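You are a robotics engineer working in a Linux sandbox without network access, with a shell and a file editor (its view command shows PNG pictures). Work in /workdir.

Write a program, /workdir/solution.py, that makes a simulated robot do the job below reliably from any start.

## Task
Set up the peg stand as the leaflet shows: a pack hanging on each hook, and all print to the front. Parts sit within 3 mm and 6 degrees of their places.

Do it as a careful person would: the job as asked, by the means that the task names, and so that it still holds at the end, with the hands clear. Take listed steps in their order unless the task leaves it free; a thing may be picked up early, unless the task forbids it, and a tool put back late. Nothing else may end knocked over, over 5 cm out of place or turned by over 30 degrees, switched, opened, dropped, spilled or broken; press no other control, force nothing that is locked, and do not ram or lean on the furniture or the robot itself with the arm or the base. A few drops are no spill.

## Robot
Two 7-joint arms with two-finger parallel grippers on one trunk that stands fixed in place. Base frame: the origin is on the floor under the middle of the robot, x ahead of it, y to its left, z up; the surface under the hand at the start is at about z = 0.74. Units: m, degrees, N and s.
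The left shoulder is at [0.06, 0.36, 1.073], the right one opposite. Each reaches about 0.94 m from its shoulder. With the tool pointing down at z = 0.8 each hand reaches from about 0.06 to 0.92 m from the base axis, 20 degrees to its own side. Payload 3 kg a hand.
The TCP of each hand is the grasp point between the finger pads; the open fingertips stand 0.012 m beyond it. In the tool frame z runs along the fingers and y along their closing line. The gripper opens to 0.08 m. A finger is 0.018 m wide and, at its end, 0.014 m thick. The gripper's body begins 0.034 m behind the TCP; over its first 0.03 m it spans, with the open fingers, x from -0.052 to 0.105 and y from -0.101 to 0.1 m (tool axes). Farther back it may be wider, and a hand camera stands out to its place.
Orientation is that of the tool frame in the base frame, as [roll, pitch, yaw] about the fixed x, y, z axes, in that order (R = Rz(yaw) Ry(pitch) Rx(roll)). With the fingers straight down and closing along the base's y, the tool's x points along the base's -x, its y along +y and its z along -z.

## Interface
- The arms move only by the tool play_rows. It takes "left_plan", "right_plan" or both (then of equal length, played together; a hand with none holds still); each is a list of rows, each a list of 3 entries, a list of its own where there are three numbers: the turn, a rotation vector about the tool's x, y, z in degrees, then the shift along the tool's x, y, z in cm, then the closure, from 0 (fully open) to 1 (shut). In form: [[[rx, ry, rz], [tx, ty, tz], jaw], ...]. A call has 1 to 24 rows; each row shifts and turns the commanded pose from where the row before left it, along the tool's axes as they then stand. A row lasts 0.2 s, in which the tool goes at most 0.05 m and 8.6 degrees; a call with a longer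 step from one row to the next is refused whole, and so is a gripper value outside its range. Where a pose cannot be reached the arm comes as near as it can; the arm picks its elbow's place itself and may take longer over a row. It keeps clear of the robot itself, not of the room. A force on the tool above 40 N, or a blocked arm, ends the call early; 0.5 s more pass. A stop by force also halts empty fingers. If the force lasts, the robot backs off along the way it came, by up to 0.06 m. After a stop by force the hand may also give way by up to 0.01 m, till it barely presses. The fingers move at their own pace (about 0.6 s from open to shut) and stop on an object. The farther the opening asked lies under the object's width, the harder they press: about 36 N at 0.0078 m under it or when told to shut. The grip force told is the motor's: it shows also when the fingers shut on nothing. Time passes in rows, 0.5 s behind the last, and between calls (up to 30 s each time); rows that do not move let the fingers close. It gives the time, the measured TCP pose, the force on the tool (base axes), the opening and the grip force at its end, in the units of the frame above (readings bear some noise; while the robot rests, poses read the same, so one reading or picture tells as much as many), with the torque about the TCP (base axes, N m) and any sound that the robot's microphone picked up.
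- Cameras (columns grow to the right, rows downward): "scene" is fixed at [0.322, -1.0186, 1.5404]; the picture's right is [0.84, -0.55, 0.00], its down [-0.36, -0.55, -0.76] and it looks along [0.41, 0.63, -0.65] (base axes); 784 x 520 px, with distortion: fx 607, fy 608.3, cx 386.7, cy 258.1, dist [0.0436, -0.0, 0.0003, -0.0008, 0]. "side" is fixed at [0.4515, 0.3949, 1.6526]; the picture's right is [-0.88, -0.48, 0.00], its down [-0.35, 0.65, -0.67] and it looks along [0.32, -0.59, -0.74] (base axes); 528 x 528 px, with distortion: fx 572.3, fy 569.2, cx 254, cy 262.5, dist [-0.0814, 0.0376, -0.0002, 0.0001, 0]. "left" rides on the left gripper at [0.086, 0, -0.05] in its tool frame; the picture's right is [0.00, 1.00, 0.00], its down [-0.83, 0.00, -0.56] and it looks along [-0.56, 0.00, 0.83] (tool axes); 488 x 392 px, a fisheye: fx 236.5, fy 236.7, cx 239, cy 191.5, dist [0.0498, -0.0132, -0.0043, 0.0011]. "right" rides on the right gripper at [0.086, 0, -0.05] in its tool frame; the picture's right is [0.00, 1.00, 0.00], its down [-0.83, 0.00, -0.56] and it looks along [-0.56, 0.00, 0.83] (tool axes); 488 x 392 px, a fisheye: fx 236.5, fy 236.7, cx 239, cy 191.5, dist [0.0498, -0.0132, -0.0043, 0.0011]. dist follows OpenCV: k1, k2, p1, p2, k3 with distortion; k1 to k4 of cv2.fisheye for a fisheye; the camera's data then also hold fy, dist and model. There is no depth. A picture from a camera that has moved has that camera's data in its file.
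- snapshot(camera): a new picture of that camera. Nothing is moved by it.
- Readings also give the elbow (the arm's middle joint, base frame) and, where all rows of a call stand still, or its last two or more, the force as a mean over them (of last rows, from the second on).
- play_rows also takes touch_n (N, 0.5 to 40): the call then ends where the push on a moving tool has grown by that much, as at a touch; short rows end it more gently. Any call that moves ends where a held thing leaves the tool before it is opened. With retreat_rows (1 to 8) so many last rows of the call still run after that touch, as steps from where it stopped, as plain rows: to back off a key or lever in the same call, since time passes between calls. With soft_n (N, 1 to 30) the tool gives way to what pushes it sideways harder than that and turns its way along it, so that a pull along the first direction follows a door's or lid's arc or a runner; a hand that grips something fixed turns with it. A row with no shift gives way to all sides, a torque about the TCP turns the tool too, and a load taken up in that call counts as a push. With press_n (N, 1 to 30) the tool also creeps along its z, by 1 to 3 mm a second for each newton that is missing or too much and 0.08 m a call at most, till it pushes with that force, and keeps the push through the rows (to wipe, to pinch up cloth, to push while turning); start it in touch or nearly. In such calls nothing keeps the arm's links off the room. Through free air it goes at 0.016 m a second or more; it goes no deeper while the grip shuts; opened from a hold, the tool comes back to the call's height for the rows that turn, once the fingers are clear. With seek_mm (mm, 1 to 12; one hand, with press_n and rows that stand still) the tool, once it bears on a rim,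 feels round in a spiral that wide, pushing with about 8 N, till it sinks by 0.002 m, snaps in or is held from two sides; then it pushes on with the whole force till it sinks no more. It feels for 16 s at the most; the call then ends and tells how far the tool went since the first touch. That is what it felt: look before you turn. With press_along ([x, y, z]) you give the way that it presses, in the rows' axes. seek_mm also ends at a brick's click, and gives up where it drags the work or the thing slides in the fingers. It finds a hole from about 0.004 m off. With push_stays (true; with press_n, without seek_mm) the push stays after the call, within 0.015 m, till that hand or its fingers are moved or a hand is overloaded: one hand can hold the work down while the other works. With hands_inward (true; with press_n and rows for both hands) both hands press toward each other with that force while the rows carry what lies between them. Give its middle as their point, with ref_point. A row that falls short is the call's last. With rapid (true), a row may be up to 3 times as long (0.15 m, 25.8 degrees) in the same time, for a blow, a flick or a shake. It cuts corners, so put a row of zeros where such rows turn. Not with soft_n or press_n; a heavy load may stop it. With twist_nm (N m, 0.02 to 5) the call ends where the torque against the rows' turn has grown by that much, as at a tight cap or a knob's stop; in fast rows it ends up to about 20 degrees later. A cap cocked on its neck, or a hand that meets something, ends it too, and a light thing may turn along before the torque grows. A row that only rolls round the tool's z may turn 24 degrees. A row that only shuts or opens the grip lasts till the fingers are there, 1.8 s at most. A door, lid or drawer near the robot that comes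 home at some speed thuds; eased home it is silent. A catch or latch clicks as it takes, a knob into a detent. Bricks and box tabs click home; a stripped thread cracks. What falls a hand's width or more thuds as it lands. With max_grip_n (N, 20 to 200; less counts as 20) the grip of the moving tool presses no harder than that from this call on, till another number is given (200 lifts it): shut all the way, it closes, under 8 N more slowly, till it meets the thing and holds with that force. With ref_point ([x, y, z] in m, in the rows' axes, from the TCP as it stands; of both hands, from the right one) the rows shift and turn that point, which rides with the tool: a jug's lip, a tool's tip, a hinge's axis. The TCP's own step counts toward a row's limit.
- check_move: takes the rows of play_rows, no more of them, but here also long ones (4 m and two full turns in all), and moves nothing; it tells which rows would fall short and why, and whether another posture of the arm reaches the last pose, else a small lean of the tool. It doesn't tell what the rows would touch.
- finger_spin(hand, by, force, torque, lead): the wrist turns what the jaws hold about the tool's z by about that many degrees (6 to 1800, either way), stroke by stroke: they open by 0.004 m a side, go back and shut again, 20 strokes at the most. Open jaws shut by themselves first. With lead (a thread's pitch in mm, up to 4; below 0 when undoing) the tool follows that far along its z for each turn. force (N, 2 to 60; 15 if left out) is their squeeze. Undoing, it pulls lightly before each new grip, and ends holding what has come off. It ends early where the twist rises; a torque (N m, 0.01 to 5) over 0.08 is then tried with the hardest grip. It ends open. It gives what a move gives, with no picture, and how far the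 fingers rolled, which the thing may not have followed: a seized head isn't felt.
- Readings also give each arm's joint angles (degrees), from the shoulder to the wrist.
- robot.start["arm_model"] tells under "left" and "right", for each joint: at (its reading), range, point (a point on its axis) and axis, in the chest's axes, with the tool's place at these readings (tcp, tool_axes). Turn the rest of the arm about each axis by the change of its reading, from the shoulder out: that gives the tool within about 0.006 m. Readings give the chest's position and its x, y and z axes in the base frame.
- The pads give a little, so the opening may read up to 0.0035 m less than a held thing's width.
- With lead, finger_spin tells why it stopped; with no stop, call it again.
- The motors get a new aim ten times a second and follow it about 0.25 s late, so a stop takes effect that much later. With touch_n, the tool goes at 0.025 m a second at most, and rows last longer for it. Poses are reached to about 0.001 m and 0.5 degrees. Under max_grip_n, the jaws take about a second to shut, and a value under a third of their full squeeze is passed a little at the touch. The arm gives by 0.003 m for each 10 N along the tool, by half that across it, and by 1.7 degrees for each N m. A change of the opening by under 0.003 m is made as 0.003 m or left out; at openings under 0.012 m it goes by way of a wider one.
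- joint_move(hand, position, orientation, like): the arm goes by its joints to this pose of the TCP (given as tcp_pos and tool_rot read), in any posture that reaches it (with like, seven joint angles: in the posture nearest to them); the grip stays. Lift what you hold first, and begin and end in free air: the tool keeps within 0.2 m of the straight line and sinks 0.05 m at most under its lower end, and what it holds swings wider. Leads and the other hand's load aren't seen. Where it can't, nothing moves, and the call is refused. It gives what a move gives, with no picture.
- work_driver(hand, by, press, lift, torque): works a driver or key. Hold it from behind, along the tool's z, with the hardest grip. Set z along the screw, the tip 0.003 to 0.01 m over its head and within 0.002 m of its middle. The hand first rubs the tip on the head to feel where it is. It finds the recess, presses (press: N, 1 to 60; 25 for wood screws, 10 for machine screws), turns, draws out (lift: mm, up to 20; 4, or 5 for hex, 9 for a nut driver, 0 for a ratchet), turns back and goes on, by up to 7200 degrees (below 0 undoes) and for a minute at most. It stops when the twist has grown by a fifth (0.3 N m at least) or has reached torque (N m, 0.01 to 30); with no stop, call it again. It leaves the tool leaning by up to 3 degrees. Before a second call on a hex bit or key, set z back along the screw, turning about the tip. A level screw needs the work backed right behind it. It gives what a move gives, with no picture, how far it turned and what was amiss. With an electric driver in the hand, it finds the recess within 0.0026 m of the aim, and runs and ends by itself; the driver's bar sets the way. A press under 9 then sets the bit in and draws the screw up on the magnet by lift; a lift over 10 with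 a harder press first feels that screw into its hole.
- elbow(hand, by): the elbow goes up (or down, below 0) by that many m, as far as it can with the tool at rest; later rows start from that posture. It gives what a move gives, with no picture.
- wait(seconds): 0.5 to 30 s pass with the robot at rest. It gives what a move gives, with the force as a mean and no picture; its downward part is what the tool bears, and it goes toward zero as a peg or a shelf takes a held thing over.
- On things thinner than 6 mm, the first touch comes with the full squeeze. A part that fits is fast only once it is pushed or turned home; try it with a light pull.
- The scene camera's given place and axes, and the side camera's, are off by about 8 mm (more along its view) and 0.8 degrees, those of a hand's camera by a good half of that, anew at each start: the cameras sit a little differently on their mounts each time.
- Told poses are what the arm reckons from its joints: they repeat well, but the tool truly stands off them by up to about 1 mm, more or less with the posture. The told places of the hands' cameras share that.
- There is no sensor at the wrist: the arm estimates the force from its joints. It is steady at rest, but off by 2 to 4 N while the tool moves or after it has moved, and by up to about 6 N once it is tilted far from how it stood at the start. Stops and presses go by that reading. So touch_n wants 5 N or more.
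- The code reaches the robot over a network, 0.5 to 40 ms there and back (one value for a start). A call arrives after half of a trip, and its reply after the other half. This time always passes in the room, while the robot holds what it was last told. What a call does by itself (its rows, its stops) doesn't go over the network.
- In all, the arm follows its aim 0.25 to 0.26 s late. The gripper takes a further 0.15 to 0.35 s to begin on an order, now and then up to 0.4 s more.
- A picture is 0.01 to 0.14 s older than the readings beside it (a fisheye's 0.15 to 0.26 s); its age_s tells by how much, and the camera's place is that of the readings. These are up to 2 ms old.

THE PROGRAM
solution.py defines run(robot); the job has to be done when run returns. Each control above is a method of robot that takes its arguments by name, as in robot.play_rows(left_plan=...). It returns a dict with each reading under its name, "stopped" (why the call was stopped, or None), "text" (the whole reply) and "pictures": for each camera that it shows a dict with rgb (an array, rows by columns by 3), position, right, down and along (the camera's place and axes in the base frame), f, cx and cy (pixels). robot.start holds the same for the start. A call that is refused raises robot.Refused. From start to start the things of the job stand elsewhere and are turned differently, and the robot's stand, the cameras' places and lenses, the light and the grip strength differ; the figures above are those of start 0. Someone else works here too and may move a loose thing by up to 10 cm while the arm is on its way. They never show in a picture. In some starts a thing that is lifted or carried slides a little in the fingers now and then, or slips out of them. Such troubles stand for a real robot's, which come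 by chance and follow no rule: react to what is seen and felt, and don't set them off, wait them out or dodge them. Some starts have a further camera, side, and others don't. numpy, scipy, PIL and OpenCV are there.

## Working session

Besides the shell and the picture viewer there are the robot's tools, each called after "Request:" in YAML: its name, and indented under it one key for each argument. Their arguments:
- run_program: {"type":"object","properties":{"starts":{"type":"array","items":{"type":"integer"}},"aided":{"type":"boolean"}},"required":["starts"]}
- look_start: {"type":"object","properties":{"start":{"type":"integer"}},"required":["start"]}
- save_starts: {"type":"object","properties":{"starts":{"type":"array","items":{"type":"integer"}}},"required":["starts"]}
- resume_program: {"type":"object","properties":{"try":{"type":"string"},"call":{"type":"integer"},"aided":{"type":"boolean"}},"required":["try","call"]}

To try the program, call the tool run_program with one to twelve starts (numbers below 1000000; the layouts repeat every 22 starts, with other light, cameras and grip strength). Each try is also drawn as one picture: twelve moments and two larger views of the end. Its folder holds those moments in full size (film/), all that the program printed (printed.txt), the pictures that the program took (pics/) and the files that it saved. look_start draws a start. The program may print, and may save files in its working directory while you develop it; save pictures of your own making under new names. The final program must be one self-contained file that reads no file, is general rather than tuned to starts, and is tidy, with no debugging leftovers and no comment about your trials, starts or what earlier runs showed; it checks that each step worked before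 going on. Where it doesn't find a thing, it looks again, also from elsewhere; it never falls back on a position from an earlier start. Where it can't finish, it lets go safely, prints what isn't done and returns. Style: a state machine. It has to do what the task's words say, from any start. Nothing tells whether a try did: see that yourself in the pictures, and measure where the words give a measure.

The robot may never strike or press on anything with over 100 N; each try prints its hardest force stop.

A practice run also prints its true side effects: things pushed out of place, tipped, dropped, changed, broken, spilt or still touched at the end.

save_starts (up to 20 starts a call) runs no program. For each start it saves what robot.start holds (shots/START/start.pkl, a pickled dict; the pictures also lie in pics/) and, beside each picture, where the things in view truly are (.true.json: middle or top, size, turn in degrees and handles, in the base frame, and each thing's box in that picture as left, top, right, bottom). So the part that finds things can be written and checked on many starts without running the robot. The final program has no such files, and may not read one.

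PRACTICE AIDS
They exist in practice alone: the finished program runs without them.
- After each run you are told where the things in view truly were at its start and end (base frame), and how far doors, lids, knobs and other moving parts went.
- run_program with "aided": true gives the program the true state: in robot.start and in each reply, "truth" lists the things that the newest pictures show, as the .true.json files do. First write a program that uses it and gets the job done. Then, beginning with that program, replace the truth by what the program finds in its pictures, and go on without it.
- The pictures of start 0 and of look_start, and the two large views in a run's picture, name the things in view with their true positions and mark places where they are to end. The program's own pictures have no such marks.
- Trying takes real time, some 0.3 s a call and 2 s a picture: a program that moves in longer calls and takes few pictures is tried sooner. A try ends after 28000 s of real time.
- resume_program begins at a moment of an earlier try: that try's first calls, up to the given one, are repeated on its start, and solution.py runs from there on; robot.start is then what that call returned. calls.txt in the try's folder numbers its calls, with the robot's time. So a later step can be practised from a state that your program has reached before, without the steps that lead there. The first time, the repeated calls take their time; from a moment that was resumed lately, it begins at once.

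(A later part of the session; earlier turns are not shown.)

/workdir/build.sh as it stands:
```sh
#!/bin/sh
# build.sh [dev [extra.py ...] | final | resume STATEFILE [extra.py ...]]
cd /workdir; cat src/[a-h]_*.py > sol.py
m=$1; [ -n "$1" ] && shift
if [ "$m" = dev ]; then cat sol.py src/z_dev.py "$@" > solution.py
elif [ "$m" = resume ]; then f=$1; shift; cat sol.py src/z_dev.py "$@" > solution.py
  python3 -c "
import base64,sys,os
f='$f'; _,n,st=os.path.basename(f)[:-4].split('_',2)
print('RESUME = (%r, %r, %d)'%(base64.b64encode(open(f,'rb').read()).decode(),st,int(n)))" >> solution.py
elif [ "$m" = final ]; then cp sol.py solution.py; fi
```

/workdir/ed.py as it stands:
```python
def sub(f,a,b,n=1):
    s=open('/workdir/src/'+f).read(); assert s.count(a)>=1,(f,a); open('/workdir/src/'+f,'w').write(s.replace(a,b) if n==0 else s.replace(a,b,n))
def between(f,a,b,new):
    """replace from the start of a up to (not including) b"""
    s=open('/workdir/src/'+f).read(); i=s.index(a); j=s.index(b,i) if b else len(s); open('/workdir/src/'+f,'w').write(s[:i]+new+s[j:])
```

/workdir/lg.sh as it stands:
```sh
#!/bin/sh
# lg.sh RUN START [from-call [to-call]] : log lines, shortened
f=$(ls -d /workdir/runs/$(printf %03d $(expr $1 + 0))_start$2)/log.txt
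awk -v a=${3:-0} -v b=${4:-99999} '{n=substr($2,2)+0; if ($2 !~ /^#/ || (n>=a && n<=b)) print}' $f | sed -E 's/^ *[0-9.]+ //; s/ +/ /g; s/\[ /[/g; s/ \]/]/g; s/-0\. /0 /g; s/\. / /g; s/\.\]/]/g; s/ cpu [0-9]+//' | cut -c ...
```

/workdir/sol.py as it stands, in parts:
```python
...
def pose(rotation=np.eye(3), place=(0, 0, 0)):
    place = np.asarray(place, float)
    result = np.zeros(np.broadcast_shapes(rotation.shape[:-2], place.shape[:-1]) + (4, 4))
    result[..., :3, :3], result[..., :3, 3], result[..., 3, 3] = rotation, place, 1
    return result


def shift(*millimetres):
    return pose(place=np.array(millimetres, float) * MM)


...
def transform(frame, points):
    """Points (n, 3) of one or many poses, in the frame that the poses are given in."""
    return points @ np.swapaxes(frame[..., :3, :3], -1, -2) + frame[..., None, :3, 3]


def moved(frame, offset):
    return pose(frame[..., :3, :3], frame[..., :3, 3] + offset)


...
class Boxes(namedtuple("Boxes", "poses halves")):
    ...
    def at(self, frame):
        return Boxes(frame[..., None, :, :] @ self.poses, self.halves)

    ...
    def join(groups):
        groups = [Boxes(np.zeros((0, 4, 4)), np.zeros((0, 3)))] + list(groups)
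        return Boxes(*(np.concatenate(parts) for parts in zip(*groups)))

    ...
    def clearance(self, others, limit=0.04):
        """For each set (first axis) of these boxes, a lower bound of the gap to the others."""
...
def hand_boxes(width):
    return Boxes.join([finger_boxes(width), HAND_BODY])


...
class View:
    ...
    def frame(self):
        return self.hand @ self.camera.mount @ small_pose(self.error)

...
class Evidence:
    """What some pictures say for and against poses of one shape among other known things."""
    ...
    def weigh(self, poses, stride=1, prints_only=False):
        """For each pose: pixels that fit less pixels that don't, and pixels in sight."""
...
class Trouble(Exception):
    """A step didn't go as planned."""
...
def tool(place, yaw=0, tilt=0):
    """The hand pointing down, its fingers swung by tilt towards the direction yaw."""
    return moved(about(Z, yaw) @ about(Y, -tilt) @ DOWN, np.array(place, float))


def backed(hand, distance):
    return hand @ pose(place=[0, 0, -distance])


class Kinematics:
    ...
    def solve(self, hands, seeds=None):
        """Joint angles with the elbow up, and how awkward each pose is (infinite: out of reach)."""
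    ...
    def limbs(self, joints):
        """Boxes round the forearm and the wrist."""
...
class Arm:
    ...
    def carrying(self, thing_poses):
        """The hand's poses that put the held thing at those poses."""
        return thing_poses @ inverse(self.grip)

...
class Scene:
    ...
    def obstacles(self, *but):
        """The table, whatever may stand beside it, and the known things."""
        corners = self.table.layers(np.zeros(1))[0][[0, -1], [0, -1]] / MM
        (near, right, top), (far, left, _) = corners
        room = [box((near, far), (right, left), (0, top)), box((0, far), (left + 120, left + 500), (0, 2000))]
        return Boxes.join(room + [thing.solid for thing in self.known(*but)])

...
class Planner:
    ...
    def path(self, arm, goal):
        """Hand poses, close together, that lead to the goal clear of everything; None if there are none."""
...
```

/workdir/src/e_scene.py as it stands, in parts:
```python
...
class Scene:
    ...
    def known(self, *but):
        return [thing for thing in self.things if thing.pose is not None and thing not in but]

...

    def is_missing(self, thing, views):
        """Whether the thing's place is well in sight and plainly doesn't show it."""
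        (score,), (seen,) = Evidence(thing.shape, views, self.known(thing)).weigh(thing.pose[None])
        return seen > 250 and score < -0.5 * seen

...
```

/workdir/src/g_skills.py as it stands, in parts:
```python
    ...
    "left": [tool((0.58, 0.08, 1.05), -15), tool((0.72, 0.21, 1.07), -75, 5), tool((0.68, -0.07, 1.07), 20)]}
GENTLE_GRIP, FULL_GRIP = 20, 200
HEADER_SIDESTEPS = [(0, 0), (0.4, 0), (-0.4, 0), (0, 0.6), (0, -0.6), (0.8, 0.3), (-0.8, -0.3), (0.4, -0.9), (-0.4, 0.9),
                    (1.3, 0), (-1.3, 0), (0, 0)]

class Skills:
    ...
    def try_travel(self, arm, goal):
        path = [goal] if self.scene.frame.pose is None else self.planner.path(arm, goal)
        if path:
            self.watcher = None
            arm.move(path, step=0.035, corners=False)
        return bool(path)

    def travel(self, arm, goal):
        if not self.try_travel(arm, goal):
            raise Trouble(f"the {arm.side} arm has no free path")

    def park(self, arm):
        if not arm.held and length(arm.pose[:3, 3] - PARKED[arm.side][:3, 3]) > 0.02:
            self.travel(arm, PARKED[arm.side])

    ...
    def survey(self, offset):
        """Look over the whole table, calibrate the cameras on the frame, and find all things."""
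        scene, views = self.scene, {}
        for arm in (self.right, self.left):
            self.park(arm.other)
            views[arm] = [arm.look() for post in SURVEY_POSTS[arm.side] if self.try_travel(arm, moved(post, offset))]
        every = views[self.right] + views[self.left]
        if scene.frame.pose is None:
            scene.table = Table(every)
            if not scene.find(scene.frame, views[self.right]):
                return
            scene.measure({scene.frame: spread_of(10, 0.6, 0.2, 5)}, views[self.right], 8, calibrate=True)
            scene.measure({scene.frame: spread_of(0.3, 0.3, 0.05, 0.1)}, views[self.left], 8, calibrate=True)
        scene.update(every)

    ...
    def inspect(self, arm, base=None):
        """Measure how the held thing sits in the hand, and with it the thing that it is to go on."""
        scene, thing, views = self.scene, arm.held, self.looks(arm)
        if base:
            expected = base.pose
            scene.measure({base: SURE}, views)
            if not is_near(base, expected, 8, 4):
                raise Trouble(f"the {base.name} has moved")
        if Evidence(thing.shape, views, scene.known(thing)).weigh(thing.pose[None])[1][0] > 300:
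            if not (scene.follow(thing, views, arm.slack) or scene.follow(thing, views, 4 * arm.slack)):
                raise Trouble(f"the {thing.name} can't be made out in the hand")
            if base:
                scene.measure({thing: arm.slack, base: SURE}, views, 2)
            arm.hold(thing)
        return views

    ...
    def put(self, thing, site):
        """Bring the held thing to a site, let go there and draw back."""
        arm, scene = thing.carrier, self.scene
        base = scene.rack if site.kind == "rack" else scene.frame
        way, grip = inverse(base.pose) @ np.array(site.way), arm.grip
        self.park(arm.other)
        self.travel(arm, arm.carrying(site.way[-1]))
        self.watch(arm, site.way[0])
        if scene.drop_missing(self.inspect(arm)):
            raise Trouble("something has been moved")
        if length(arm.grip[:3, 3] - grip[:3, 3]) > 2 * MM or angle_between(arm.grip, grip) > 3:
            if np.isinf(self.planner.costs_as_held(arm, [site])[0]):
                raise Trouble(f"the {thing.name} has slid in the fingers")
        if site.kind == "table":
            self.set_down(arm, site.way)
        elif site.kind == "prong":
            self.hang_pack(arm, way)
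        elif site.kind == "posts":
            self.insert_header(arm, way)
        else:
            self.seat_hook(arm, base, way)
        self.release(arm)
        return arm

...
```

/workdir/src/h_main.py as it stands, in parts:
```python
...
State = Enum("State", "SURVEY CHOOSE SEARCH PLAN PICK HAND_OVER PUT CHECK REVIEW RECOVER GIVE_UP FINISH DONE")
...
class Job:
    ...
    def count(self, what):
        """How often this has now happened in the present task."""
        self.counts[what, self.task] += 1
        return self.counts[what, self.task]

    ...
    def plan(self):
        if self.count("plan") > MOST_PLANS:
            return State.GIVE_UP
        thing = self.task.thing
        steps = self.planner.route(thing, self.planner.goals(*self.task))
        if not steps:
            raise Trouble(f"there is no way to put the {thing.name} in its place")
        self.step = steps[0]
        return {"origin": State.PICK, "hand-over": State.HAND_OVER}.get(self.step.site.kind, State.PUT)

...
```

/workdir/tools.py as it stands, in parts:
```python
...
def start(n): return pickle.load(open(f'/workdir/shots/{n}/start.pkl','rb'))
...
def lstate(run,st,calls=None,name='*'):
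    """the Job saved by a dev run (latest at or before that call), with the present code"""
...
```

```bash
cd /workdir && cat > tmp/b.py <<'EOF'
import sys; sys.path.insert(0,'/workdir')
from tools import *
import itertools
for run,st,call in ((16,'1',30),(16,'1',120),(16,'2',120)):
  S,job=lstate(run,st,call,'plan'); sc=job.scene; th=job.task.thing; print(run,st,th.name,job.task.slot,[ (p.pose[:2,3]*1e3).round() for p in sc.packs])
  obs=sc.obstacles(th); F=sc.frame.pose
  O=list(itertools.product(range(-120,121,15),range(-30,91,10))); R=np.array([S.tool((0,0,0),y,t) for y,t in O])
  for y in (100,60,0,-60):
    row=[]
    for x in (-50,-30,-15,0,15,30):
        p=S.transform(F,np.array([[x,y,12+19]])*1e-3)[0]
        # lowest fingertip corner at p
        low=12e-3*R[:,:3,2]-9e-3*R[:,:3,0]*np.sign(R[:,2,0]+1e-9)[:,None]
        H=S.moved(R,p-low); HH=np.stack([H,S.backed(H,.03),S.backed(H,.06)],1)
        g=S.hand_boxes(0).at(HH.reshape(-1,4,4)).clearance(obs).reshape(-1,3).min(1)>.002
        ok=np.zeros(len(H),bool)
        for arm in job.skills.arms:
            if g.any():
                j,s=arm.kinematics.solve(H[g]); ok[g]|=np.isfinite(s)&(arm.kinematics.limbs(j).clearance(obs)>0)
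        ts=sorted({O[k][1] for k in np.nonzero(ok)[0]}); row.append('%3d/%3d %-9s'%(ok.sum(),g.sum(),'%d..%d'%(ts[0],ts[-1]) if ts else ''))
    print(y,' | '.join(row))
EOF
python3 tmp/b.py
```

```text
16 1 hook 2 [array([ 662., -374.]), array([ 640., -137.]), array([ 812., -443.])]
100   8/  8 20..40    |   5/  6 30..40    |   1/  1 40..40    |   0/  0           |   0/  0           |   0/  0          
60   1/  1 30..30    |   1/  1 40..40    |   0/  0           |   0/  0           |   0/  0           |   0/  0          
0   0/  0           |   0/  0           |   0/  0           |   0/  0           |   0/  0           |   0/  0          
-60   4/  4 20..40    |   3/  3 30..40    |   1/  1 40..40    |   0/  0           |   0/  0           |   0/  0          
16 1 hook 1 [array([ 662., -374.]), array([ 640., -137.]), array([ 812., -443.])]
100  10/ 10 20..40    |   5/  6 30..40    |   1/  1 40..40    |   0/  0           |   0/  0           |   0/  0          
60   1/  1 30..30    |   1/  1 40..40    |   0/  0           |   0/  0           |   0/  0           |   0/  0          
0   0/  0           |   0/  0           |   0/  0           |   0/  0           |   0/  0           |   0/  0          
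-60   0/  0           |   0/  0           |   0/  0           |   0/  0           |   0/  0           |   0/  0          
16 2 hook 1 [array([ 650., -561.]), array([ 564., -736.]), array([ 653., -625.])]
100  11/ 13 20..40    |   6/  6 30..40    |   1/  1 40..40    |   0/  0           |   0/  0           |   0/  0          
60   9/ 10 20..40    |   5/  5 30..40    |   1/  1 40..40    |   0/  0           |   0/  0           |   0/  0          
0   5/  6 20..40    |   3/  3 30..40    |   0/  0           |   0/  0           |   0/  0           |   0/  0          
-60   1/  2 40..40    |   1/  1 40..40    |   0/  0           |   0/  0           |   0/  0           |   0/  0          
```

```bash
cd /workdir && sed -i 's/range(-120,121,15)/range(-180,180,15)/; s/range(-30,91,10)/range(-90,91,10)/' tmp/b.py && python3 -c "
from tools import *
print(start(0)['arm_model']['right']['range'],start(0)['arm_model']['left']['range'])" && python3 tmp/b.py
```

```text
[[-164.0, 164.0], [-99.0, 99.0], [-164.0, 164.0], [6.0, 174.0], [-164.0, 164.0], [-33.0, 179.0], [-209.0, 119.0]] [[-164.0, 164.0], [-99.0, 99.0], [-164.0, 164.0], [6.0, 174.0], [-164.0, 164.0], [-33.0, 179.0], [-209.0, 119.0]]
16 1 hook 2 [array([ 662., -374.]), array([ 640., -137.]), array([ 812., -443.])]
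100  10/ 10 -60..40   |   6/  7 -60..40   |   1/  1 40..40    |   0/  0           |   0/  1           |   0/  5          
60   1/  1 30..30    |   1/  1 40..40    |   0/  0           |   0/  0           |   0/  2           |   0/  6          
0   0/  0           |   0/  0           |   0/  0           |   0/  0           |   0/  1           |   0/  2          
-60   4/  4 20..40    |   3/  3 30..40    |   1/  1 40..40    |   0/  0           |   0/  0           |   0/  0          
16 1 hook 1 [array([ 662., -374.]), array([ 640., -137.]), array([ 812., -443.])]
100  14/ 14 -60..40   |   6/  7 -60..40   |   1/  1 40..40    |   0/  0           |   0/  1           |   0/  5          
60   1/  1 30..30    |   1/  1 40..40    |   0/  0           |   0/  0           |   0/  2           |   0/  5          
0   0/  0           |   0/  0           |   0/  0           |   0/  0           |   0/  1           |   0/  2          
-60   0/  0           |   0/  0           |   0/  0           |   0/  0           |   0/  0           |   0/  0          
16 2 hook 1 [array([ 650., -561.]), array([ 564., -736.]), array([ 653., -625.])]
100  19/ 29 -60..40   |   7/ 10 -60..40   |   1/  1 40..40    |   0/  0           |   0/  3           |   0/ 10          
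60  15/ 23 -70..40   |   6/  9 -60..40   |   1/  1 40..40    |   0/  1           |   0/  6           |   0/ 13          
0  12/ 22 -60..40   |   5/  8 -60..40   |   0/  0           |   0/  1           |   0/  7           |   0/ 16          
-60   4/ 10 -60..40   |   2/  4 -60..40   |   0/  0           |   0/  0           |   0/  5           |   0/ 13          
```

```bash
cd /workdir && cat > tmp/e.py <<'EOF'
import sys; sys.path.insert(0,'/workdir')
from ed import *
sub('g_skills.py','if Evidence(thing.shape, views, scene.known(thing)).weigh(thing.pose[None])[1][0] > 300:','if scene.is_in_sight(thing, views):')
sub('e_scene.py','''    def is_missing(self''','''    def is_in_sight(self, thing, views):
        """Whether some picture shows a good part of the thing."""
        seen, whole = (np.array([Evidence(thing.shape, [view], others).weigh(thing.pose[None])[1][0] for view in views])
                       for others in (self.known(thing), []))
        return (seen > np.maximum(0.3 * whole, 300)).any()

    def is_missing(self''')
sub('g_skills.py','''        self.park(arm.other)
        self.travel(arm, arm.carrying(site.way[-1]))
''','''        self.park(arm.other)
        if site.kind in ("bar", "posts"):
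            self.try_travel(arm, arm.carrying(base.pose @ shift(-BEFORE_FRAME, 0, 0) @ way[-1]))
        self.travel(arm, arm.carrying(site.way[-1]))
''')
sub('g_skills.py','GENTLE_GRIP, FULL_GRIP = 20, 200\n','GENTLE_GRIP, FULL_GRIP = 20, 200\nBEFORE_FRAME = 140\n')
sub('g_skills.py','"""Bring the held thing to a site, let go there and draw back."""','"""Bring the held thing to a site, let go there and draw back. The frame is neared from its front."""')
sub('h_main.py','''            raise Trouble(f"there is no way to put the {thing.name} in its place")''','''            if self.count("no way") > 2:
                return State.GIVE_UP
            raise Trouble(f"there is no way to put the {thing.name} in its place")''')
EOF
python3 tmp/e.py; ./build.sh dev; python3 -c "import solution"
```

```text
(no output)
```

Request:
run_program:
  starts: [4,5,6,7,8,9,11,12,13,14,15,17]
  aided: true

```text
start 4: the program ran to its end; ended at 649 s after 415 calls; force stops 0; side effects: none; picture: runs/017_start4/film.png
truly, at the start (base frame, m): display hook middle [0.68, 0.065, 0.785], turned -90.0 degrees; pack of hair pins middle [0.669, -0.555, 0.793], turned 117.0 degrees; display hook middle [0.68, 0.0, 0.785], turned -90.0 degrees; pack of hair ties middle [0.807, -0.551, 0.793], turned 17.0 degrees; display hook middle [0.68, -0.065, 0.785], turned -90.0 degrees; pack of hair clips middle [0.637, -0.329, 0.793], turned -2.0 degrees; header board middle [0.845, 0.03, 0.781], turned -90.0 degrees; peg stand frame middle [0.76, -0.3, 0.848], turned -90.0 degrees
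truly, at the end (base frame, m): display hook middle [0.77, -0.215, 0.899], turned -90.0 degrees; pack of hair pins middle [0.765, -0.215, 0.839], turned -90.0 degrees; display hook middle [0.77, -0.299, 0.899], turned -90.0 degrees; pack of hair ties middle [0.764, -0.3, 0.839], turned -90.0 degrees; display hook middle [0.77, -0.385, 0.899], turned -90.0 degrees; pack of hair clips middle [0.766, -0.385, 0.839], turned -90.0 degrees; header board middle [0.8, -0.3, 0.975], turned -90.0 degrees
PUT: something has been moved
The stand is set up.

start 5: the program ran to its end; ended at 282 s after 175 calls; force stops 0; side effects: none; picture: runs/017_start5/film.png
truly, at the start (base frame, m): display hook middle [0.68, 0.115, 0.785], turned -90.0 degrees; pack of hair pins middle [0.731, -0.783, 0.793], turned -157.0 degrees; display hook middle [0.68, 0.05, 0.785], turned -90.0 degrees; pack of hair ties middle [0.6, -0.489, 0.793], turned -150.0 degrees; display hook middle [0.68, -0.015, 0.785], turned -90.0 degrees; pack of hair clips middle [0.77, -0.531, 0.793], turned 116.0 degrees; header board middle [0.845, 0.08, 0.781], turned -90.0 degrees; peg stand frame middle [0.76, -0.25, 0.848], turned -90.0 degrees
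truly, at the end (base frame, m): display hook middle [0.786, -0.15, 0.762], turned -71.0 degrees; pack of hair pins middle [0.731, -0.783, 0.793], turned -157.0 degrees; display hook middle [0.77, -0.25, 0.9], turned -90.0 degrees; pack of hair ties middle [0.6, -0.489, 0.793], turned -150.0 degrees; display hook middle [0.77, -0.335, 0.9], turned -90.0 degrees; pack of hair clips middle [0.77, -0.531, 0.793], turned 116.0 degrees; header board middle [0.845, 0.08, 0.781], turned -90.0 degrees
PUT: the hook slipped out of the fingers
PLAN: there is no way to put the hook in its place
PLAN: there is no way to put the hook in its place
Not in place: hook, red pack, blue pack, yellow pack, header

start 6: the program ran to its end; ended at 554 s after 374 calls; force stops 0; side effects: none; picture: runs/017_start6/film.png
truly, at the start (base frame, m): display hook middle [0.68, 0.115, 0.785], turned -90.0 degrees; pack of hair pins middle [0.787, -0.565, 0.793], turned -45.0 degrees; display hook middle [0.68, 0.05, 0.785], turned -90.0 degrees; pack of hair ties middle [0.773, -0.684, 0.793], turned -175.0 degrees; display hook middle [0.68, -0.015, 0.785], turned -90.0 degrees; pack of hair clips middle [0.611, -0.417, 0.793], turned -54.0 degrees; header board middle [0.845, 0.08, 0.781], turned -90.0 degrees; peg stand frame middle [0.76, -0.25, 0.848], turned -90.0 degrees
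truly, at the end (base frame, m): display hook middle [0.77, -0.165, 0.899], turned -90.0 degrees; pack of hair pins middle [0.764, -0.166, 0.839], turned -91.0 degrees; display hook middle [0.77, -0.25, 0.899], turned -90.0 degrees; pack of hair ties middle [0.766, -0.25, 0.839], turned -90.0 degrees; display hook middle [0.77, -0.335, 0.899], turned -90.0 degrees; pack of hair clips middle [0.767, -0.335, 0.839], turned -89.0 degrees; header board middle [0.8, -0.25, 0.975], turned -90.0 degrees
The stand is set up.

start 7: the program ran to its end; ended at 721 s after 486 calls; force stops 0; side effects: none; picture: runs/017_start7/film.png
truly, at the start (base frame, m): display hook middle [0.68, 0.115, 0.785], turned -90.0 degrees; pack of hair pins middle [0.817, -0.567, 0.793], turned -58.0 degrees; display hook middle [0.68, 0.05, 0.785], turned -90.0 degrees; pack of hair ties middle [0.692, -0.638, 0.793], turned -70.0 degrees; display hook middle [0.68, -0.015, 0.785], turned -90.0 degrees; pack of hair clips middle [0.719, -0.525, 0.793], turned -113.0 degrees; header board middle [0.845, 0.08, 0.781], turned -90.0 degrees; peg stand frame middle [0.76, -0.25, 0.848], turned -90.0 degrees
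truly, at the end (base frame, m): display hook middle [0.799, -0.184, 0.899], turned -98.0 degrees; pack of hair pins middle [0.795, -0.183, 0.839], turned -96.0 degrees; display hook middle [0.787, -0.268, 0.899], turned -98.0 degrees; pack of hair ties middle [0.784, -0.268, 0.839], turned -97.0 degrees; display hook middle [0.776, -0.351, 0.899], turned -98.0 degrees; pack of hair clips middle [0.772, -0.351, 0.839], turned -98.0 degrees; header board middle [0.819, -0.272, 0.975], turned -98.0 degrees
PUT: the hook slipped out of the fingers
SEARCH: the right arm was stopped: stopped in row 1 (right hand): the held thing left the tool; the commanded pose is now the measured one
PLAN: there is no way to put the hook in its place
PICK: the header has moved
PUT: the header doesn't go into its slots
PUT: the header slipped out of the fingers
PUT: the frame has moved
The stand is set up.

start 8: the program ran to its end; ended at 616 s after 413 calls; force stops 0; side effects: none; picture: runs/017_start8/film.png
truly, at the start (base frame, m): display hook middle [0.68, 0.215, 0.785], turned -90.0 degrees; pack of hair pins middle [0.804, -0.52, 0.793], turned -131.0 degrees; display hook middle [0.68, 0.15, 0.785], turned -90.0 degrees; pack of hair ties middle [0.616, -0.091, 0.793], turned -146.0 degrees; display hook middle [0.68, 0.085, 0.785], turned -90.0 degrees; pack of hair clips middle [0.881, -0.31, 0.793], turned 105.0 degrees; header board middle [0.845, 0.18, 0.781], turned -90.0 degrees; peg stand frame middle [0.76, -0.15, 0.848], turned -90.0 degrees
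truly, at the end (base frame, m): display hook middle [0.77, -0.065, 0.899], turned -90.0 degrees; pack of hair pins middle [0.765, -0.065, 0.839], turned -90.0 degrees; display hook middle [0.77, -0.15, 0.899], turned -90.0 degrees; pack of hair ties middle [0.765, -0.15, 0.839], turned -90.0 degrees; display hook middle [0.77, -0.235, 0.899], turned -90.0 degrees; pack of hair clips middle [0.765, -0.235, 0.839], turned -90.0 degrees; header board middle [0.8, -0.15, 0.975], turned -90.0 degrees
PUT: the hook slipped out of the fingers
The stand is set up.

start 9: the program ran to its end; ended at 516 s after 347 calls; force stops 0; side effects: none; picture: runs/017_start9/film.png
truly, at the start (base frame, m): display hook middle [0.68, 0.115, 0.785], turned -90.0 degrees; pack of hair pins middle [0.726, -0.688, 0.793], turned 149.0 degrees; display hook middle [0.68, 0.05, 0.785], turned -90.0 degrees; pack of hair ties middle [0.726, -0.481, 0.793], turned 107.0 degrees; display hook middle [0.68, -0.015, 0.785], turned -90.0 degrees; pack of hair clips middle [0.651, -0.611, 0.793], turned -151.0 degrees; header board middle [0.845, 0.08, 0.781], turned -90.0 degrees; peg stand frame middle [0.76, -0.25, 0.848], turned -90.0 degrees
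truly, at the end (base frame, m): display hook middle [0.77, -0.165, 0.899], turned -90.0 degrees; pack of hair pins middle [0.765, -0.166, 0.839], turned -90.0 degrees; display hook middle [0.77, -0.251, 0.899], turned -90.0 degrees; pack of hair ties middle [0.765, -0.251, 0.839], turned -90.0 degrees; display hook middle [0.77, -0.334, 0.899], turned -90.0 degrees; pack of hair clips middle [0.765, -0.334, 0.839], turned -89.0 degrees; header board middle [0.8, -0.25, 0.975], turned -90.0 degrees
PICK: the header has moved
The stand is set up.

start 11: the program ran to its end; ended at 514 s after 333 calls; force stops 0; side effects: none; picture: runs/017_start11/film.png
truly, at the start (base frame, m): display hook middle [0.68, 0.115, 0.785], turned -90.0 degrees; pack of hair pins middle [0.736, -0.46, 0.793], turned 40.0 degrees; display hook middle [0.68, 0.05, 0.785], turned -90.0 degrees; pack of hair ties middle [0.716, -0.715, 0.793], turned -17.0 degrees; display hook middle [0.68, -0.015, 0.785], turned -90.0 degrees; pack of hair clips middle [0.81, -0.527, 0.793], turned -163.0 degrees; header board middle [0.845, 0.08, 0.781], turned -90.0 degrees; peg stand frame middle [0.76, -0.25, 0.848], turned -90.0 degrees
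truly, at the end (base frame, m): display hook middle [0.77, -0.165, 0.899], turned -90.0 degrees; pack of hair pins middle [0.765, -0.166, 0.839], turned -89.0 degrees; display hook middle [0.77, -0.25, 0.899], turned -90.0 degrees; pack of hair ties middle [0.765, -0.25, 0.839], turned -90.0 degrees; display hook middle [0.77, -0.335, 0.899], turned -90.0 degrees; pack of hair clips middle [0.764, -0.334, 0.839], turned -90.0 degrees; header board middle [0.8, -0.25, 0.975], turned -90.0 degrees
The stand is set up.

start 12: the program ran to its end; ended at 581 s after 380 calls; force stops 0; side effects: none; picture: runs/017_start12/film.png
truly, at the start (base frame, m): display hook middle [0.73, 0.115, 0.785], turned -90.0 degrees; pack of hair pins middle [0.791, -0.532, 0.793], turned 144.0 degrees; display hook middle [0.73, 0.05, 0.785], turned -90.0 degrees; pack of hair ties middle [0.608, -0.57, 0.793], turned 163.0 degrees; display hook middle [0.73, -0.015, 0.785], turned -90.0 degrees; pack of hair clips middle [0.667, -0.464, 0.793], turned 28.0 degrees; header board middle [0.895, 0.08, 0.781], turned -90.0 degrees; peg stand frame middle [0.81, -0.25, 0.848], turned -90.0 degrees
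truly, at the end (base frame, m): display hook middle [0.82, -0.166, 0.899], turned -90.0 degrees; pack of hair pins middle [0.815, -0.166, 0.839], turned -90.0 degrees; display hook middle [0.82, -0.25, 0.899], turned -90.0 degrees; pack of hair ties middle [0.815, -0.251, 0.839], turned -90.0 degrees; display hook middle [0.82, -0.334, 0.899], turned -90.0 degrees; pack of hair clips middle [0.815, -0.335, 0.839], turned -90.0 degrees; header board middle [0.85, -0.25, 0.975], turned -90.0 degrees
PICK: the fingers didn't get hold of the header
PICK: the header is stuck
The stand is set up.

start 13: the program ran to its end; ended at 714 s after 479 calls; force stops 0; side effects: none; picture: runs/017_start13/film.png
truly, at the start (base frame, m): display hook middle [0.68, 0.165, 0.785], turned -90.0 degrees; pack of hair pins middle [0.811, -0.478, 0.793], turned 90.0 degrees; display hook middle [0.68, 0.1, 0.785], turned -90.0 degrees; pack of hair ties middle [0.62, -0.14, 0.793], turned 62.0 degrees; display hook middle [0.68, 0.035, 0.785], turned -90.0 degrees; pack of hair clips middle [0.652, -0.55, 0.793], turned 1.0 degrees; header board middle [0.845, 0.13, 0.781], turned -90.0 degrees; peg stand frame middle [0.76, -0.2, 0.848], turned -90.0 degrees
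truly, at the end (base frame, m): display hook middle [0.77, -0.115, 0.899], turned -90.0 degrees; pack of hair pins middle [0.765, -0.115, 0.839], turned -90.0 degrees; display hook middle [0.77, -0.201, 0.899], turned -90.0 degrees; pack of hair ties middle [0.765, -0.201, 0.839], turned -90.0 degrees; display hook middle [0.77, -0.285, 0.899], turned -90.0 degrees; pack of hair clips middle [0.765, -0.285, 0.839], turned -90.0 degrees; header board middle [0.8, -0.2, 0.975], turned -90.0 degrees
PUT: something has been moved
The stand is set up.

start 14: the program ran to its end; ended at 554 s after 373 calls; force stops 0; side effects: none; picture: runs/017_start14/film.png
truly, at the start (base frame, m): display hook middle [0.68, 0.115, 0.785], turned -90.0 degrees; pack of hair pins middle [0.68, -0.64, 0.793], turned 78.0 degrees; display hook middle [0.68, 0.05, 0.785], turned -90.0 degrees; pack of hair ties middle [0.705, -0.564, 0.793], turned 48.0 degrees; display hook middle [0.68, -0.015, 0.785], turned -90.0 degrees; pack of hair clips middle [0.813, -0.632, 0.793], turned -79.0 degrees; header board middle [0.845, 0.08, 0.781], turned -90.0 degrees; peg stand frame middle [0.76, -0.25, 0.848], turned -90.0 degrees
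truly, at the end (base frame, m): display hook middle [0.77, -0.166, 0.899], turned -90.0 degrees; pack of hair pins middle [0.765, -0.166, 0.839], turned -90.0 degrees; display hook middle [0.77, -0.25, 0.899], turned -90.0 degrees; pack of hair ties middle [0.765, -0.25, 0.839], turned -90.0 degrees; display hook middle [0.77, -0.335, 0.899], turned -90.0 degrees; pack of hair clips middle [0.767, -0.335, 0.839], turned -90.0 degrees; header board middle [0.8, -0.25, 0.975], turned -90.0 degrees
PICK: the header has moved
The stand is set up.

start 15: the program ran to its end; ended at 631 s after 410 calls; force stops 0; side effects: ps header is still touched; picture: runs/017_start15/film.png
truly, at the start (base frame, m): display hook middle [0.68, 0.065, 0.785], turned -90.0 degrees; pack of hair pins middle [0.725, -0.533, 0.793], turned -33.0 degrees; display hook middle [0.68, 0.0, 0.785], turned -90.0 degrees; pack of hair ties middle [0.563, -0.444, 0.793], turned -107.0 degrees; display hook middle [0.68, -0.065, 0.785], turned -90.0 degrees; pack of hair clips middle [0.602, -0.538, 0.793], turned -74.0 degrees; header board middle [0.845, 0.03, 0.781], turned -90.0 degrees; peg stand frame middle [0.76, -0.3, 0.848], turned -90.0 degrees
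truly, at the end (base frame, m): display hook middle [0.77, -0.215, 0.899], turned -90.0 degrees; pack of hair pins middle [0.765, -0.215, 0.839], turned -90.0 degrees; display hook middle [0.77, -0.3, 0.899], turned -90.0 degrees; pack of hair ties middle [0.765, -0.3, 0.839], turned -90.0 degrees; display hook middle [0.77, -0.385, 0.899], turned -90.0 degrees; pack of hair clips middle [0.767, -0.385, 0.839], turned -92.0 degrees; header board middle [0.395, -0.5, 1.039], turned 0.0 degrees
PICK: the hook slipped out of the fingers
PICK: the header slipped out of the fingers
SEARCH: the right arm fell short of a pose
SURVEY: the right arm fell short of a pose
Not in place: header

start 17: the program ran to its end; ended at 662 s after 428 calls; force stops 0; side effects: none; picture: runs/017_start17/film.png
truly, at the start (base frame, m): display hook middle [0.73, 0.165, 0.785], turned -90.0 degrees; pack of hair pins middle [0.632, -0.421, 0.793], turned -75.0 degrees; display hook middle [0.73, 0.1, 0.785], turned -90.0 degrees; pack of hair ties middle [0.684, -0.517, 0.793], turned 31.0 degrees; display hook middle [0.73, 0.035, 0.785], turned -90.0 degrees; pack of hair clips middle [0.709, -0.43, 0.793], turned -101.0 degrees; header board middle [0.895, 0.13, 0.781], turned -90.0 degrees; peg stand frame middle [0.81, -0.2, 0.848], turned -90.0 degrees
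truly, at the end (base frame, m): display hook middle [0.82, -0.114, 0.899], turned -90.0 degrees; pack of hair pins middle [0.815, -0.114, 0.839], turned -90.0 degrees; display hook middle [0.82, -0.2, 0.899], turned -90.0 degrees; pack of hair ties middle [0.816, -0.2, 0.839], turned -90.0 degrees; display hook middle [0.82, -0.286, 0.899], turned -90.0 degrees; pack of hair clips middle [0.815, -0.286, 0.839], turned -90.0 degrees; header board middle [0.851, -0.2, 0.975], turned -90.0 degrees
PUT: the blue pack slipped out of the fingers
PUT: the blue pack slipped out of the fingers
The stand is set up.
```

```bash
cd /workdir
for s in 5 7 8 15 17; do echo "== $s"; W=175 ./lg.sh 17 $s | grep -E 'jaws.*max_grip|STOP|LOST|find|TROUBLE' | grep -B1 -A3 -E 'STOP|LOST' | grep -v '^--' | head -16; done
```

```text
== 5
#131 jaws right 0 {'max_grip_n': 200} -> 0.0065 F [-2.2 -0.8 0.8]
#150 STOP right stopped in row 5 (right hand): the held thing left the tool; the commanded pose is now the measured one F [-0.5, -2.6, 0.7] ['heard: thud']
#150 LOST hook (0.7968 -0.1647 0.9376)[0.1 0 0]
#150 TROUBLE the hook slipped out of the fingers
#162 find hook [42, 43, 44] [1.76, 1.74, 1.74, 1.27] (0.7597 -0.1591 0.7726)[-179.9 -30 -161.2] ERR [0.7 0.1 -0.1] yaw 179.8 tilt 150.0/149
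#162 TROUBLE there is no way to put the hook in its place
== 7
#82 jaws right 0 {'max_grip_n': 200} -> 0.0062 F [1.3 -0.5 1.8]
#85 STOP right stopped in row 5 (right hand): the held thing left the tool; the commanded pose is now the measured one F [0.0, -1.8, 2.5] []
#85 LOST hook (0.8004 -0.2486 0.9465)[0 -0.1 -0.2]
#85 TROUBLE the hook slipped out of the fingers
#86 STOP right stopped in row 1 (right hand): the held thing left the tool; the commanded pose is now the measured one F [0.2, -0.9, 0.5] []
#86 TROUBLE the right arm was stopped: stopped in row 1 (right hand): the held thing left the tool; the commanded pose is now the measured one
#93 find hook [22, 23] [0.7, 0.64, 0.62, 0.64, 0.65, 0.75, 0.55, 0.53] (0.7877 -0.2023 0.7621)[90 0 -42] ERR [-1.2 71.5 -136.9] yaw -42.0 tilt 90.0/1
#93 TROUBLE there is no way to put the hook in its place
#100 LOST hook (0.7871 -0.2006 0.7609)[90.3 -0.4 -42.2]
#100 find hook [24, 25] [0.75] (0.7999 -0.2488 0.9062)[-1.6 -0.7 -0.8] ERR [-0.1 1.5 1.8] yaw -0.8 tilt 1.8/1
#115 jaws right 0 {'max_grip_n': 200} -> 0.0062 F [0.7 -0.8 2.3]
#162 jaws right 0 {'max_grip_n': 20} -> 0.0451 F [1.9 -1.8 3.4]
#394 TROUBLE the header doesn't go into its slots
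#403 STOP right stopped in row 19 (right hand): the held thing left the tool; the commanded pose is now the measured one F [0.3, 0.1, -0.5] ['heard: thud']
#403 LOST header (0.6226 -0.2513 1.0015)[-0.1 0.3 -4.2]
#403 TROUBLE the header slipped out of the fingers
== 8
#94 jaws right 0 {'max_grip_n': 200} -> 0.0065 F [-0.9 1 2.6]
#96 STOP right stopped in row 4 (right hand): the held thing left the tool; the commanded pose is now the measured one F [1.0, 0.7, 3.3] []
#96 LOST hook (0.7096 0.1486 0.9333)[0.3 -0.1 -1]
#96 TROUBLE the hook slipped out of the fingers
#106 find hook [27, 28, 29] [1.63, 1.03] (0.7092 0.1583 0.7902)[0.1 -0.7 -1] ERR [-0.7 1.8 -0.2] yaw -1.0 tilt 0.8/1
#123 jaws right 0 {'max_grip_n': 200} -> 0.0065 F [1.1 -0.1 3]
== 15
#81 jaws right 0 {'max_grip_n': 200} -> 0.0063 F [0.7 1.9 -0.7]
#82 STOP right stopped in row 7 (right hand): the held thing left the tool; the commanded pose is now the measured one F [2.2, 0.6, -1.8] []
#82 LOST hook (0.7108 -0.0002 0.8149)[0.5 -0.6 -0.6]
#82 TROUBLE the hook slipped out of the fingers
#91 find hook [22, 23, 24] [1.64, 1.25, 0.93, 1.17] (0.7093 -0.0006 0.7903)[0.1 -0.4 0.5] ERR [-0.7 0.2 1.1] yaw 0.5 tilt 0.4/1
#105 jaws right 0 {'max_grip_n': 200} -> 0.0063 F [3.7 2.1 0.3]
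#303 jaws right 0 {'max_grip_n': 20} -> 0.0076 F [-6.5 -2.4 2.8]
#304 LOST header (0.8492 0.0297 0.7873)[-0.2 -0.8 -0]
#304 TROUBLE the header slipped out of the fingers
#306 TROUBLE the right arm fell short of a pose
#316 find header [78, 79, 80] [] None 
== 17
#213 jaws right 0 {'max_grip_n': 20} -> 0.0448 F [-2.3 -0.5 0.8]
#216 STOP right stopped in row 12 (right hand): the held thing left the tool; the commanded pose is now the measured one F [-1.7, 0.4, 0.6] ['heard: thud']
#216 LOST blue pack (0.6461 -0.3189 0.9650)[6.7 10 -63]
#216 TROUBLE the blue pack slipped out of the fingers
#225 find blue pack [55, 56, 57] [1.72, 1.72, 1.01, 1.07] (0.6913 -0.3086 0.7642)[-75.2 -8.1 -62] ERR [-0.3 0.1 0.6] yaw 28.0 tilt 75.4/75
#239 jaws right 0 {'max_grip_n': 20} -> 0.019 F [-3.4 -0.6 0.9]
#241 STOP right stopped in row 20 (right hand): the held thing left the tool; the commanded pose is now the measured one F [-3.1, -0.5, -0.5] ['heard: thud']
#241 LOST blue pack (0.6551 -0.5926 1.0011)[-86.8 0.5 -133.4]
#241 TROUBLE the blue pack slipped out of the fingers
#250 find blue pack [61, 62, 63] [1.93, 1.47] (0.6566 -0.5670 0.7633)[-90.1 -0.1 -115.6] ERR [-0.6 0.1 0.3] yaw -0.6 tilt 90.1/90
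#264 jaws right 0 {'max_grip_n': 20} -> 0.0198 F [-1 0.7 0.5]
```

```bash
cd /workdir && W=175 ./lg.sh 17 7 300 470 | grep -v 'follow header\|measure header\|CHOOSE\|PLAN' | head -90
```

```text
#302 jaws right 0 {'max_grip_n': 200} -> 0.0035 F [2.3 -2.1 3.5]
#304 route posts lean0 right 
#304 PUT ('header', None)
#316 measure frame [78, 79] met 0.75 moved [0.3 -4 0.2 0.2 -0.1 -0] ERR [1.1 0.4 0.1] yaw -0.0 tilt 0.1/0
#316 measure frame [78, 79] met 0.76 moved [-0.1 -0.1 0.1 0 0 -0] ERR [1 0.2 0.2] yaw -0.0 tilt 0.1/0
#316 header in seat [0.7 6.8 20.2 1.2 -0.1 0.5]
#321 measure frame [80, 81] met 0.74 moved [-0.2 -0.1 0 0 0 -0] ERR [0.9 0.3 -0.1] yaw -0.0 tilt 0.1/0
#321 header in seat [0.6 0.2 21.7 0 -0.3 -0]
#324 feel right False left [0.2 0.1 0.7 0.5 0.2 0.1] F [0.1 -1.1 5.2]
#328 measure frame [82, 83] met 0.74 moved [-0.2 -0.1 0 0 0 0] ERR [0.7 -0.2 0.3] yaw 0.0 tilt 0.1/0
#328 header in seat [0.4 6.3 4.2 4.9 0.1 0]
#334 measure frame [84, 85] met 0.72 moved [-0.2 -0.1 -0.2 0 0 0] ERR [0.9 0.3 -0.1] yaw -0.0 tilt 0.1/0
#334 header in seat [-0.1 6.7 4.4 4.8 0 -0.4]
#336 feel right False left [-0.5 0.4 1 0.5 0.1 0] F [0.7 -2.6 4.7]
#340 measure frame [86, 87] met 0.73 moved [-0.4 -0.1 -0.1 0 0 -0] ERR [0.7 0.6 0.1] yaw 0.0 tilt 0.1/0
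#340 header in seat [-0.3 7 4.3 5 -0.2 -0.2]
#342 feel right False left [-0.5 0 1 0.7 0.1 -0.1] F [2.2 -1.9 5]
#346 measure frame [88, 89] met 0.73 moved [-0.3 -0.1 0 0 0 -0] ERR [0.8 0.4 -0.1] yaw -0.0 tilt 0.1/0
#346 header in seat [-0.4 6.9 4.5 4.9 0.2 -0.4]
#352 measure frame [90, 91] met 0.73 moved [-0.3 -0.1 0 0 0 0] ERR [0.7 0.6 0] yaw 0.1 tilt 0.1/0
#352 header in seat [-1.2 7 5.1 5.1 0.3 0.1]
#358 measure frame [92, 93] met 0.72 moved [-0.3 -0.1 -0.1 0 0 0] ERR [0.6 0.4 -0.1] yaw -0.1 tilt 0.1/0
#358 header in seat [0.3 6.9 5.2 4.6 0.2 0.1]
#360 feel right False left [-0.6 2 1.3 0.9 0.1 0.5] F [0.8 1.9 5.2]
#364 measure frame [94, 95] met 0.70 moved [-0.2 -0.3 0 0 0 -0] ERR [0.7 0 0.1] yaw -0.1 tilt 0.1/0
#364 header in seat [-1.9 11.3 5.6 5.1 0 0.6]
#366 feel right False left [-0.4 5.6 0.7 1.1 0.2 0.3] F [-0.5 9 3.5]
#370 measure frame [96, 97] met 0.70 moved [-0.4 -0.4 0.1 0 0 -0] ERR [0.7 0.3 0.2] yaw -0.1 tilt 0.1/0
#370 header in seat [-0.7 13.4 5.4 5.1 0.6 0.1]
#372 feel right False left [-0.7 7.5 -0.8 1 0.4 0.6] F [1.2 10.7 2.1]
#376 measure frame [98, 99] met 0.61 moved [2.4 -2.4 -0.2 -0.1 -0.1 -1.1] ERR [0 -0.2 -0] yaw -0.3 tilt 0.2/0
#376 measure frame [98, 99] met 0.71 moved [0.3 0.8 0 0.1 0.2 0] ERR [0.7 0.5 0.1] yaw -0.2 tilt 0.0/0
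#376 header in seat [-5.7 13.8 2.3 3.8 0.1 1.8]
#378 feel right False left [-1.3 8.2 0.8 1 0.6 0.3] F [0.7 11.3 5.4]
#382 measure frame [100, 101] met 0.69 moved [0.9 -1.9 0.2 -0.1 0 -0.3] ERR [1.5 -0.1 0.3] yaw -0.5 tilt 0.1/0
#382 measure frame [100, 101] met 0.69 moved [-0.2 0.4 0 0 0 -0] ERR [1.4 0.4 0.3] yaw -0.5 tilt 0.1/0
#382 header in seat [-2 14.6 6.2 5.2 1.1 0.3]
#384 feel right False left [-0.5 6.7 -0.3 1.1 0.3 0.6] F [0.7 9.1 1.5]
#388 measure frame [102, 103] met 0.67 moved [3.5 -3.2 0 0.1 -0.1 -1.7] ERR [-0.2 1.2 0.2] yaw -0.2 tilt 0.1/0
#388 measure frame [102, 103] met 0.75 moved [0.4 0.5 -0.1 0 0.1 0] ERR [0.3 1.6 0.2] yaw -0.2 tilt 0.0/0
#388 header in seat [-6.1 14.1 1.6 3.7 -0.3 2.4]
#390 feel right False left [-0.7 7.4 -0.5 1.1 0.1 0.6] F [1.6 10.5 1.2]
#394 measure frame [104, 105] met 0.75 moved [2.9 -2.8 0 -0.1 0 -1.2] ERR [0.3 0.8 0.2] yaw -0.4 tilt 0.0/0
#394 measure frame [104, 105] met 0.76 moved [-0.2 0.2 -0.1 0 0 -0] ERR [0.2 1 0.2] yaw -0.4 tilt 0.0/0
#394 header in seat [-4.5 14.5 3.3 4.3 0.1 1.8]
#394 TROUBLE the header doesn't go into its slots
#394 RECOVER ('header', None)
#401 route posts lean0 right 
#401 PUT ('header', None)
#403 STOP right stopped in row 19 (right hand): the held thing left the tool; the commanded pose is now the measured one F [0.3, 0.1, -0.5] ['heard: thud']
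#403 LOST header (0.6226 -0.2513 1.0015)[-0.1 0.3 -4.2]
#403 TROUBLE the header slipped out of the fingers
#403 RECOVER ('header', None)
#403 SEARCH ('header', None)
#412 find header [108, 109, 110] [0.28, 1.86, 1.86, 1.86, 1.86] (0.6221 -0.2447 0.7395)[0.1 -0.4 -4.4] ERR [0.9 1.3 -0.5] yaw -0.4 tilt 0.4/0
#412 route origin lean0 right x[0 0 64] from[0 -37 93] cam[0 9 4] | posts lean0 right 
#412 PICK ('header', None)
#427 jaws right 0 {'max_grip_n': 200} -> 0.0033 F [1.4 0.2 2.7]
#429 jaws right 0 {'max_grip_n': 200} -> 0.0033 F [0.7 -1 2.4]
#429 route posts lean0 right 
#429 PUT ('header', None)
#433 move right 8 (0.8110 -0.2581 1.0264)[-180 -22 85.6] [0.7 -3.2 -1.2 -0.4 -0.2 -0.2] q [-146 -53 125 65 63 85 77]
#442 follow frame [116, 117] True [1.23, 1.38] moved [4.4 -7.6 0 -0.4 -1.2 -2.9] ERR [-1.9 2.4 0.5] yaw 0.6 tilt 1.4/0
#442 measure frame [116, 117] met 0.36 moved [7.1 -11.6 1.3 -0.5 -1.3 -3] ERR [-1.9 2.4 0.5] yaw 0.6 tilt 1.4/0
#442 TROUBLE the frame has moved
#442 RECOVER ('header', None)
#448 route posts lean0 right 
#448 PUT ('header', None)
#449 move left 16 (0.4200 0.3300 1.1000)[-180 0 -180] [-0.2 -0.1 -1.9 -0.2 -0.3 -0] q [15 -35 -9 148 -5 67 10]
#450 move right 5 (0.6731 -0.2482 1.0363)[178.6 -16.3 83] [-0.1 -1.7 0.7 -0.2 0.2 0.3] q [-112 -30 109 107 49 68 75]
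#460 measure frame [122, 123] met 0.71 moved [0 -1.1 -1.7 0.5 1.2 -0.3] ERR [0.4 0.6 -0.3] yaw 0.3 tilt 0.1/0
#460 measure frame [122, 123] met 0.71 moved [-0.2 0.1 0.1 0 0 -0] ERR [0.2 0.6 -0.1] yaw 0.3 tilt 0.1/0
#460 header in seat [-3.3 1.9 24 -0.6 -1.6 0.2]
#465 measure frame [124, 125] met 0.68 moved [-0.2 0.1 0 0 0 -0] ERR [0.4 0.2 -0.2] yaw 0.3 tilt 0.1/0
#465 header in seat [-0.2 -0.5 22.9 -0.1 0.1 0.2]
#468 feel right True left [0.6 0.1 2.9 -0.1 0.1 0.1] F [0.2 0 2.2]
```

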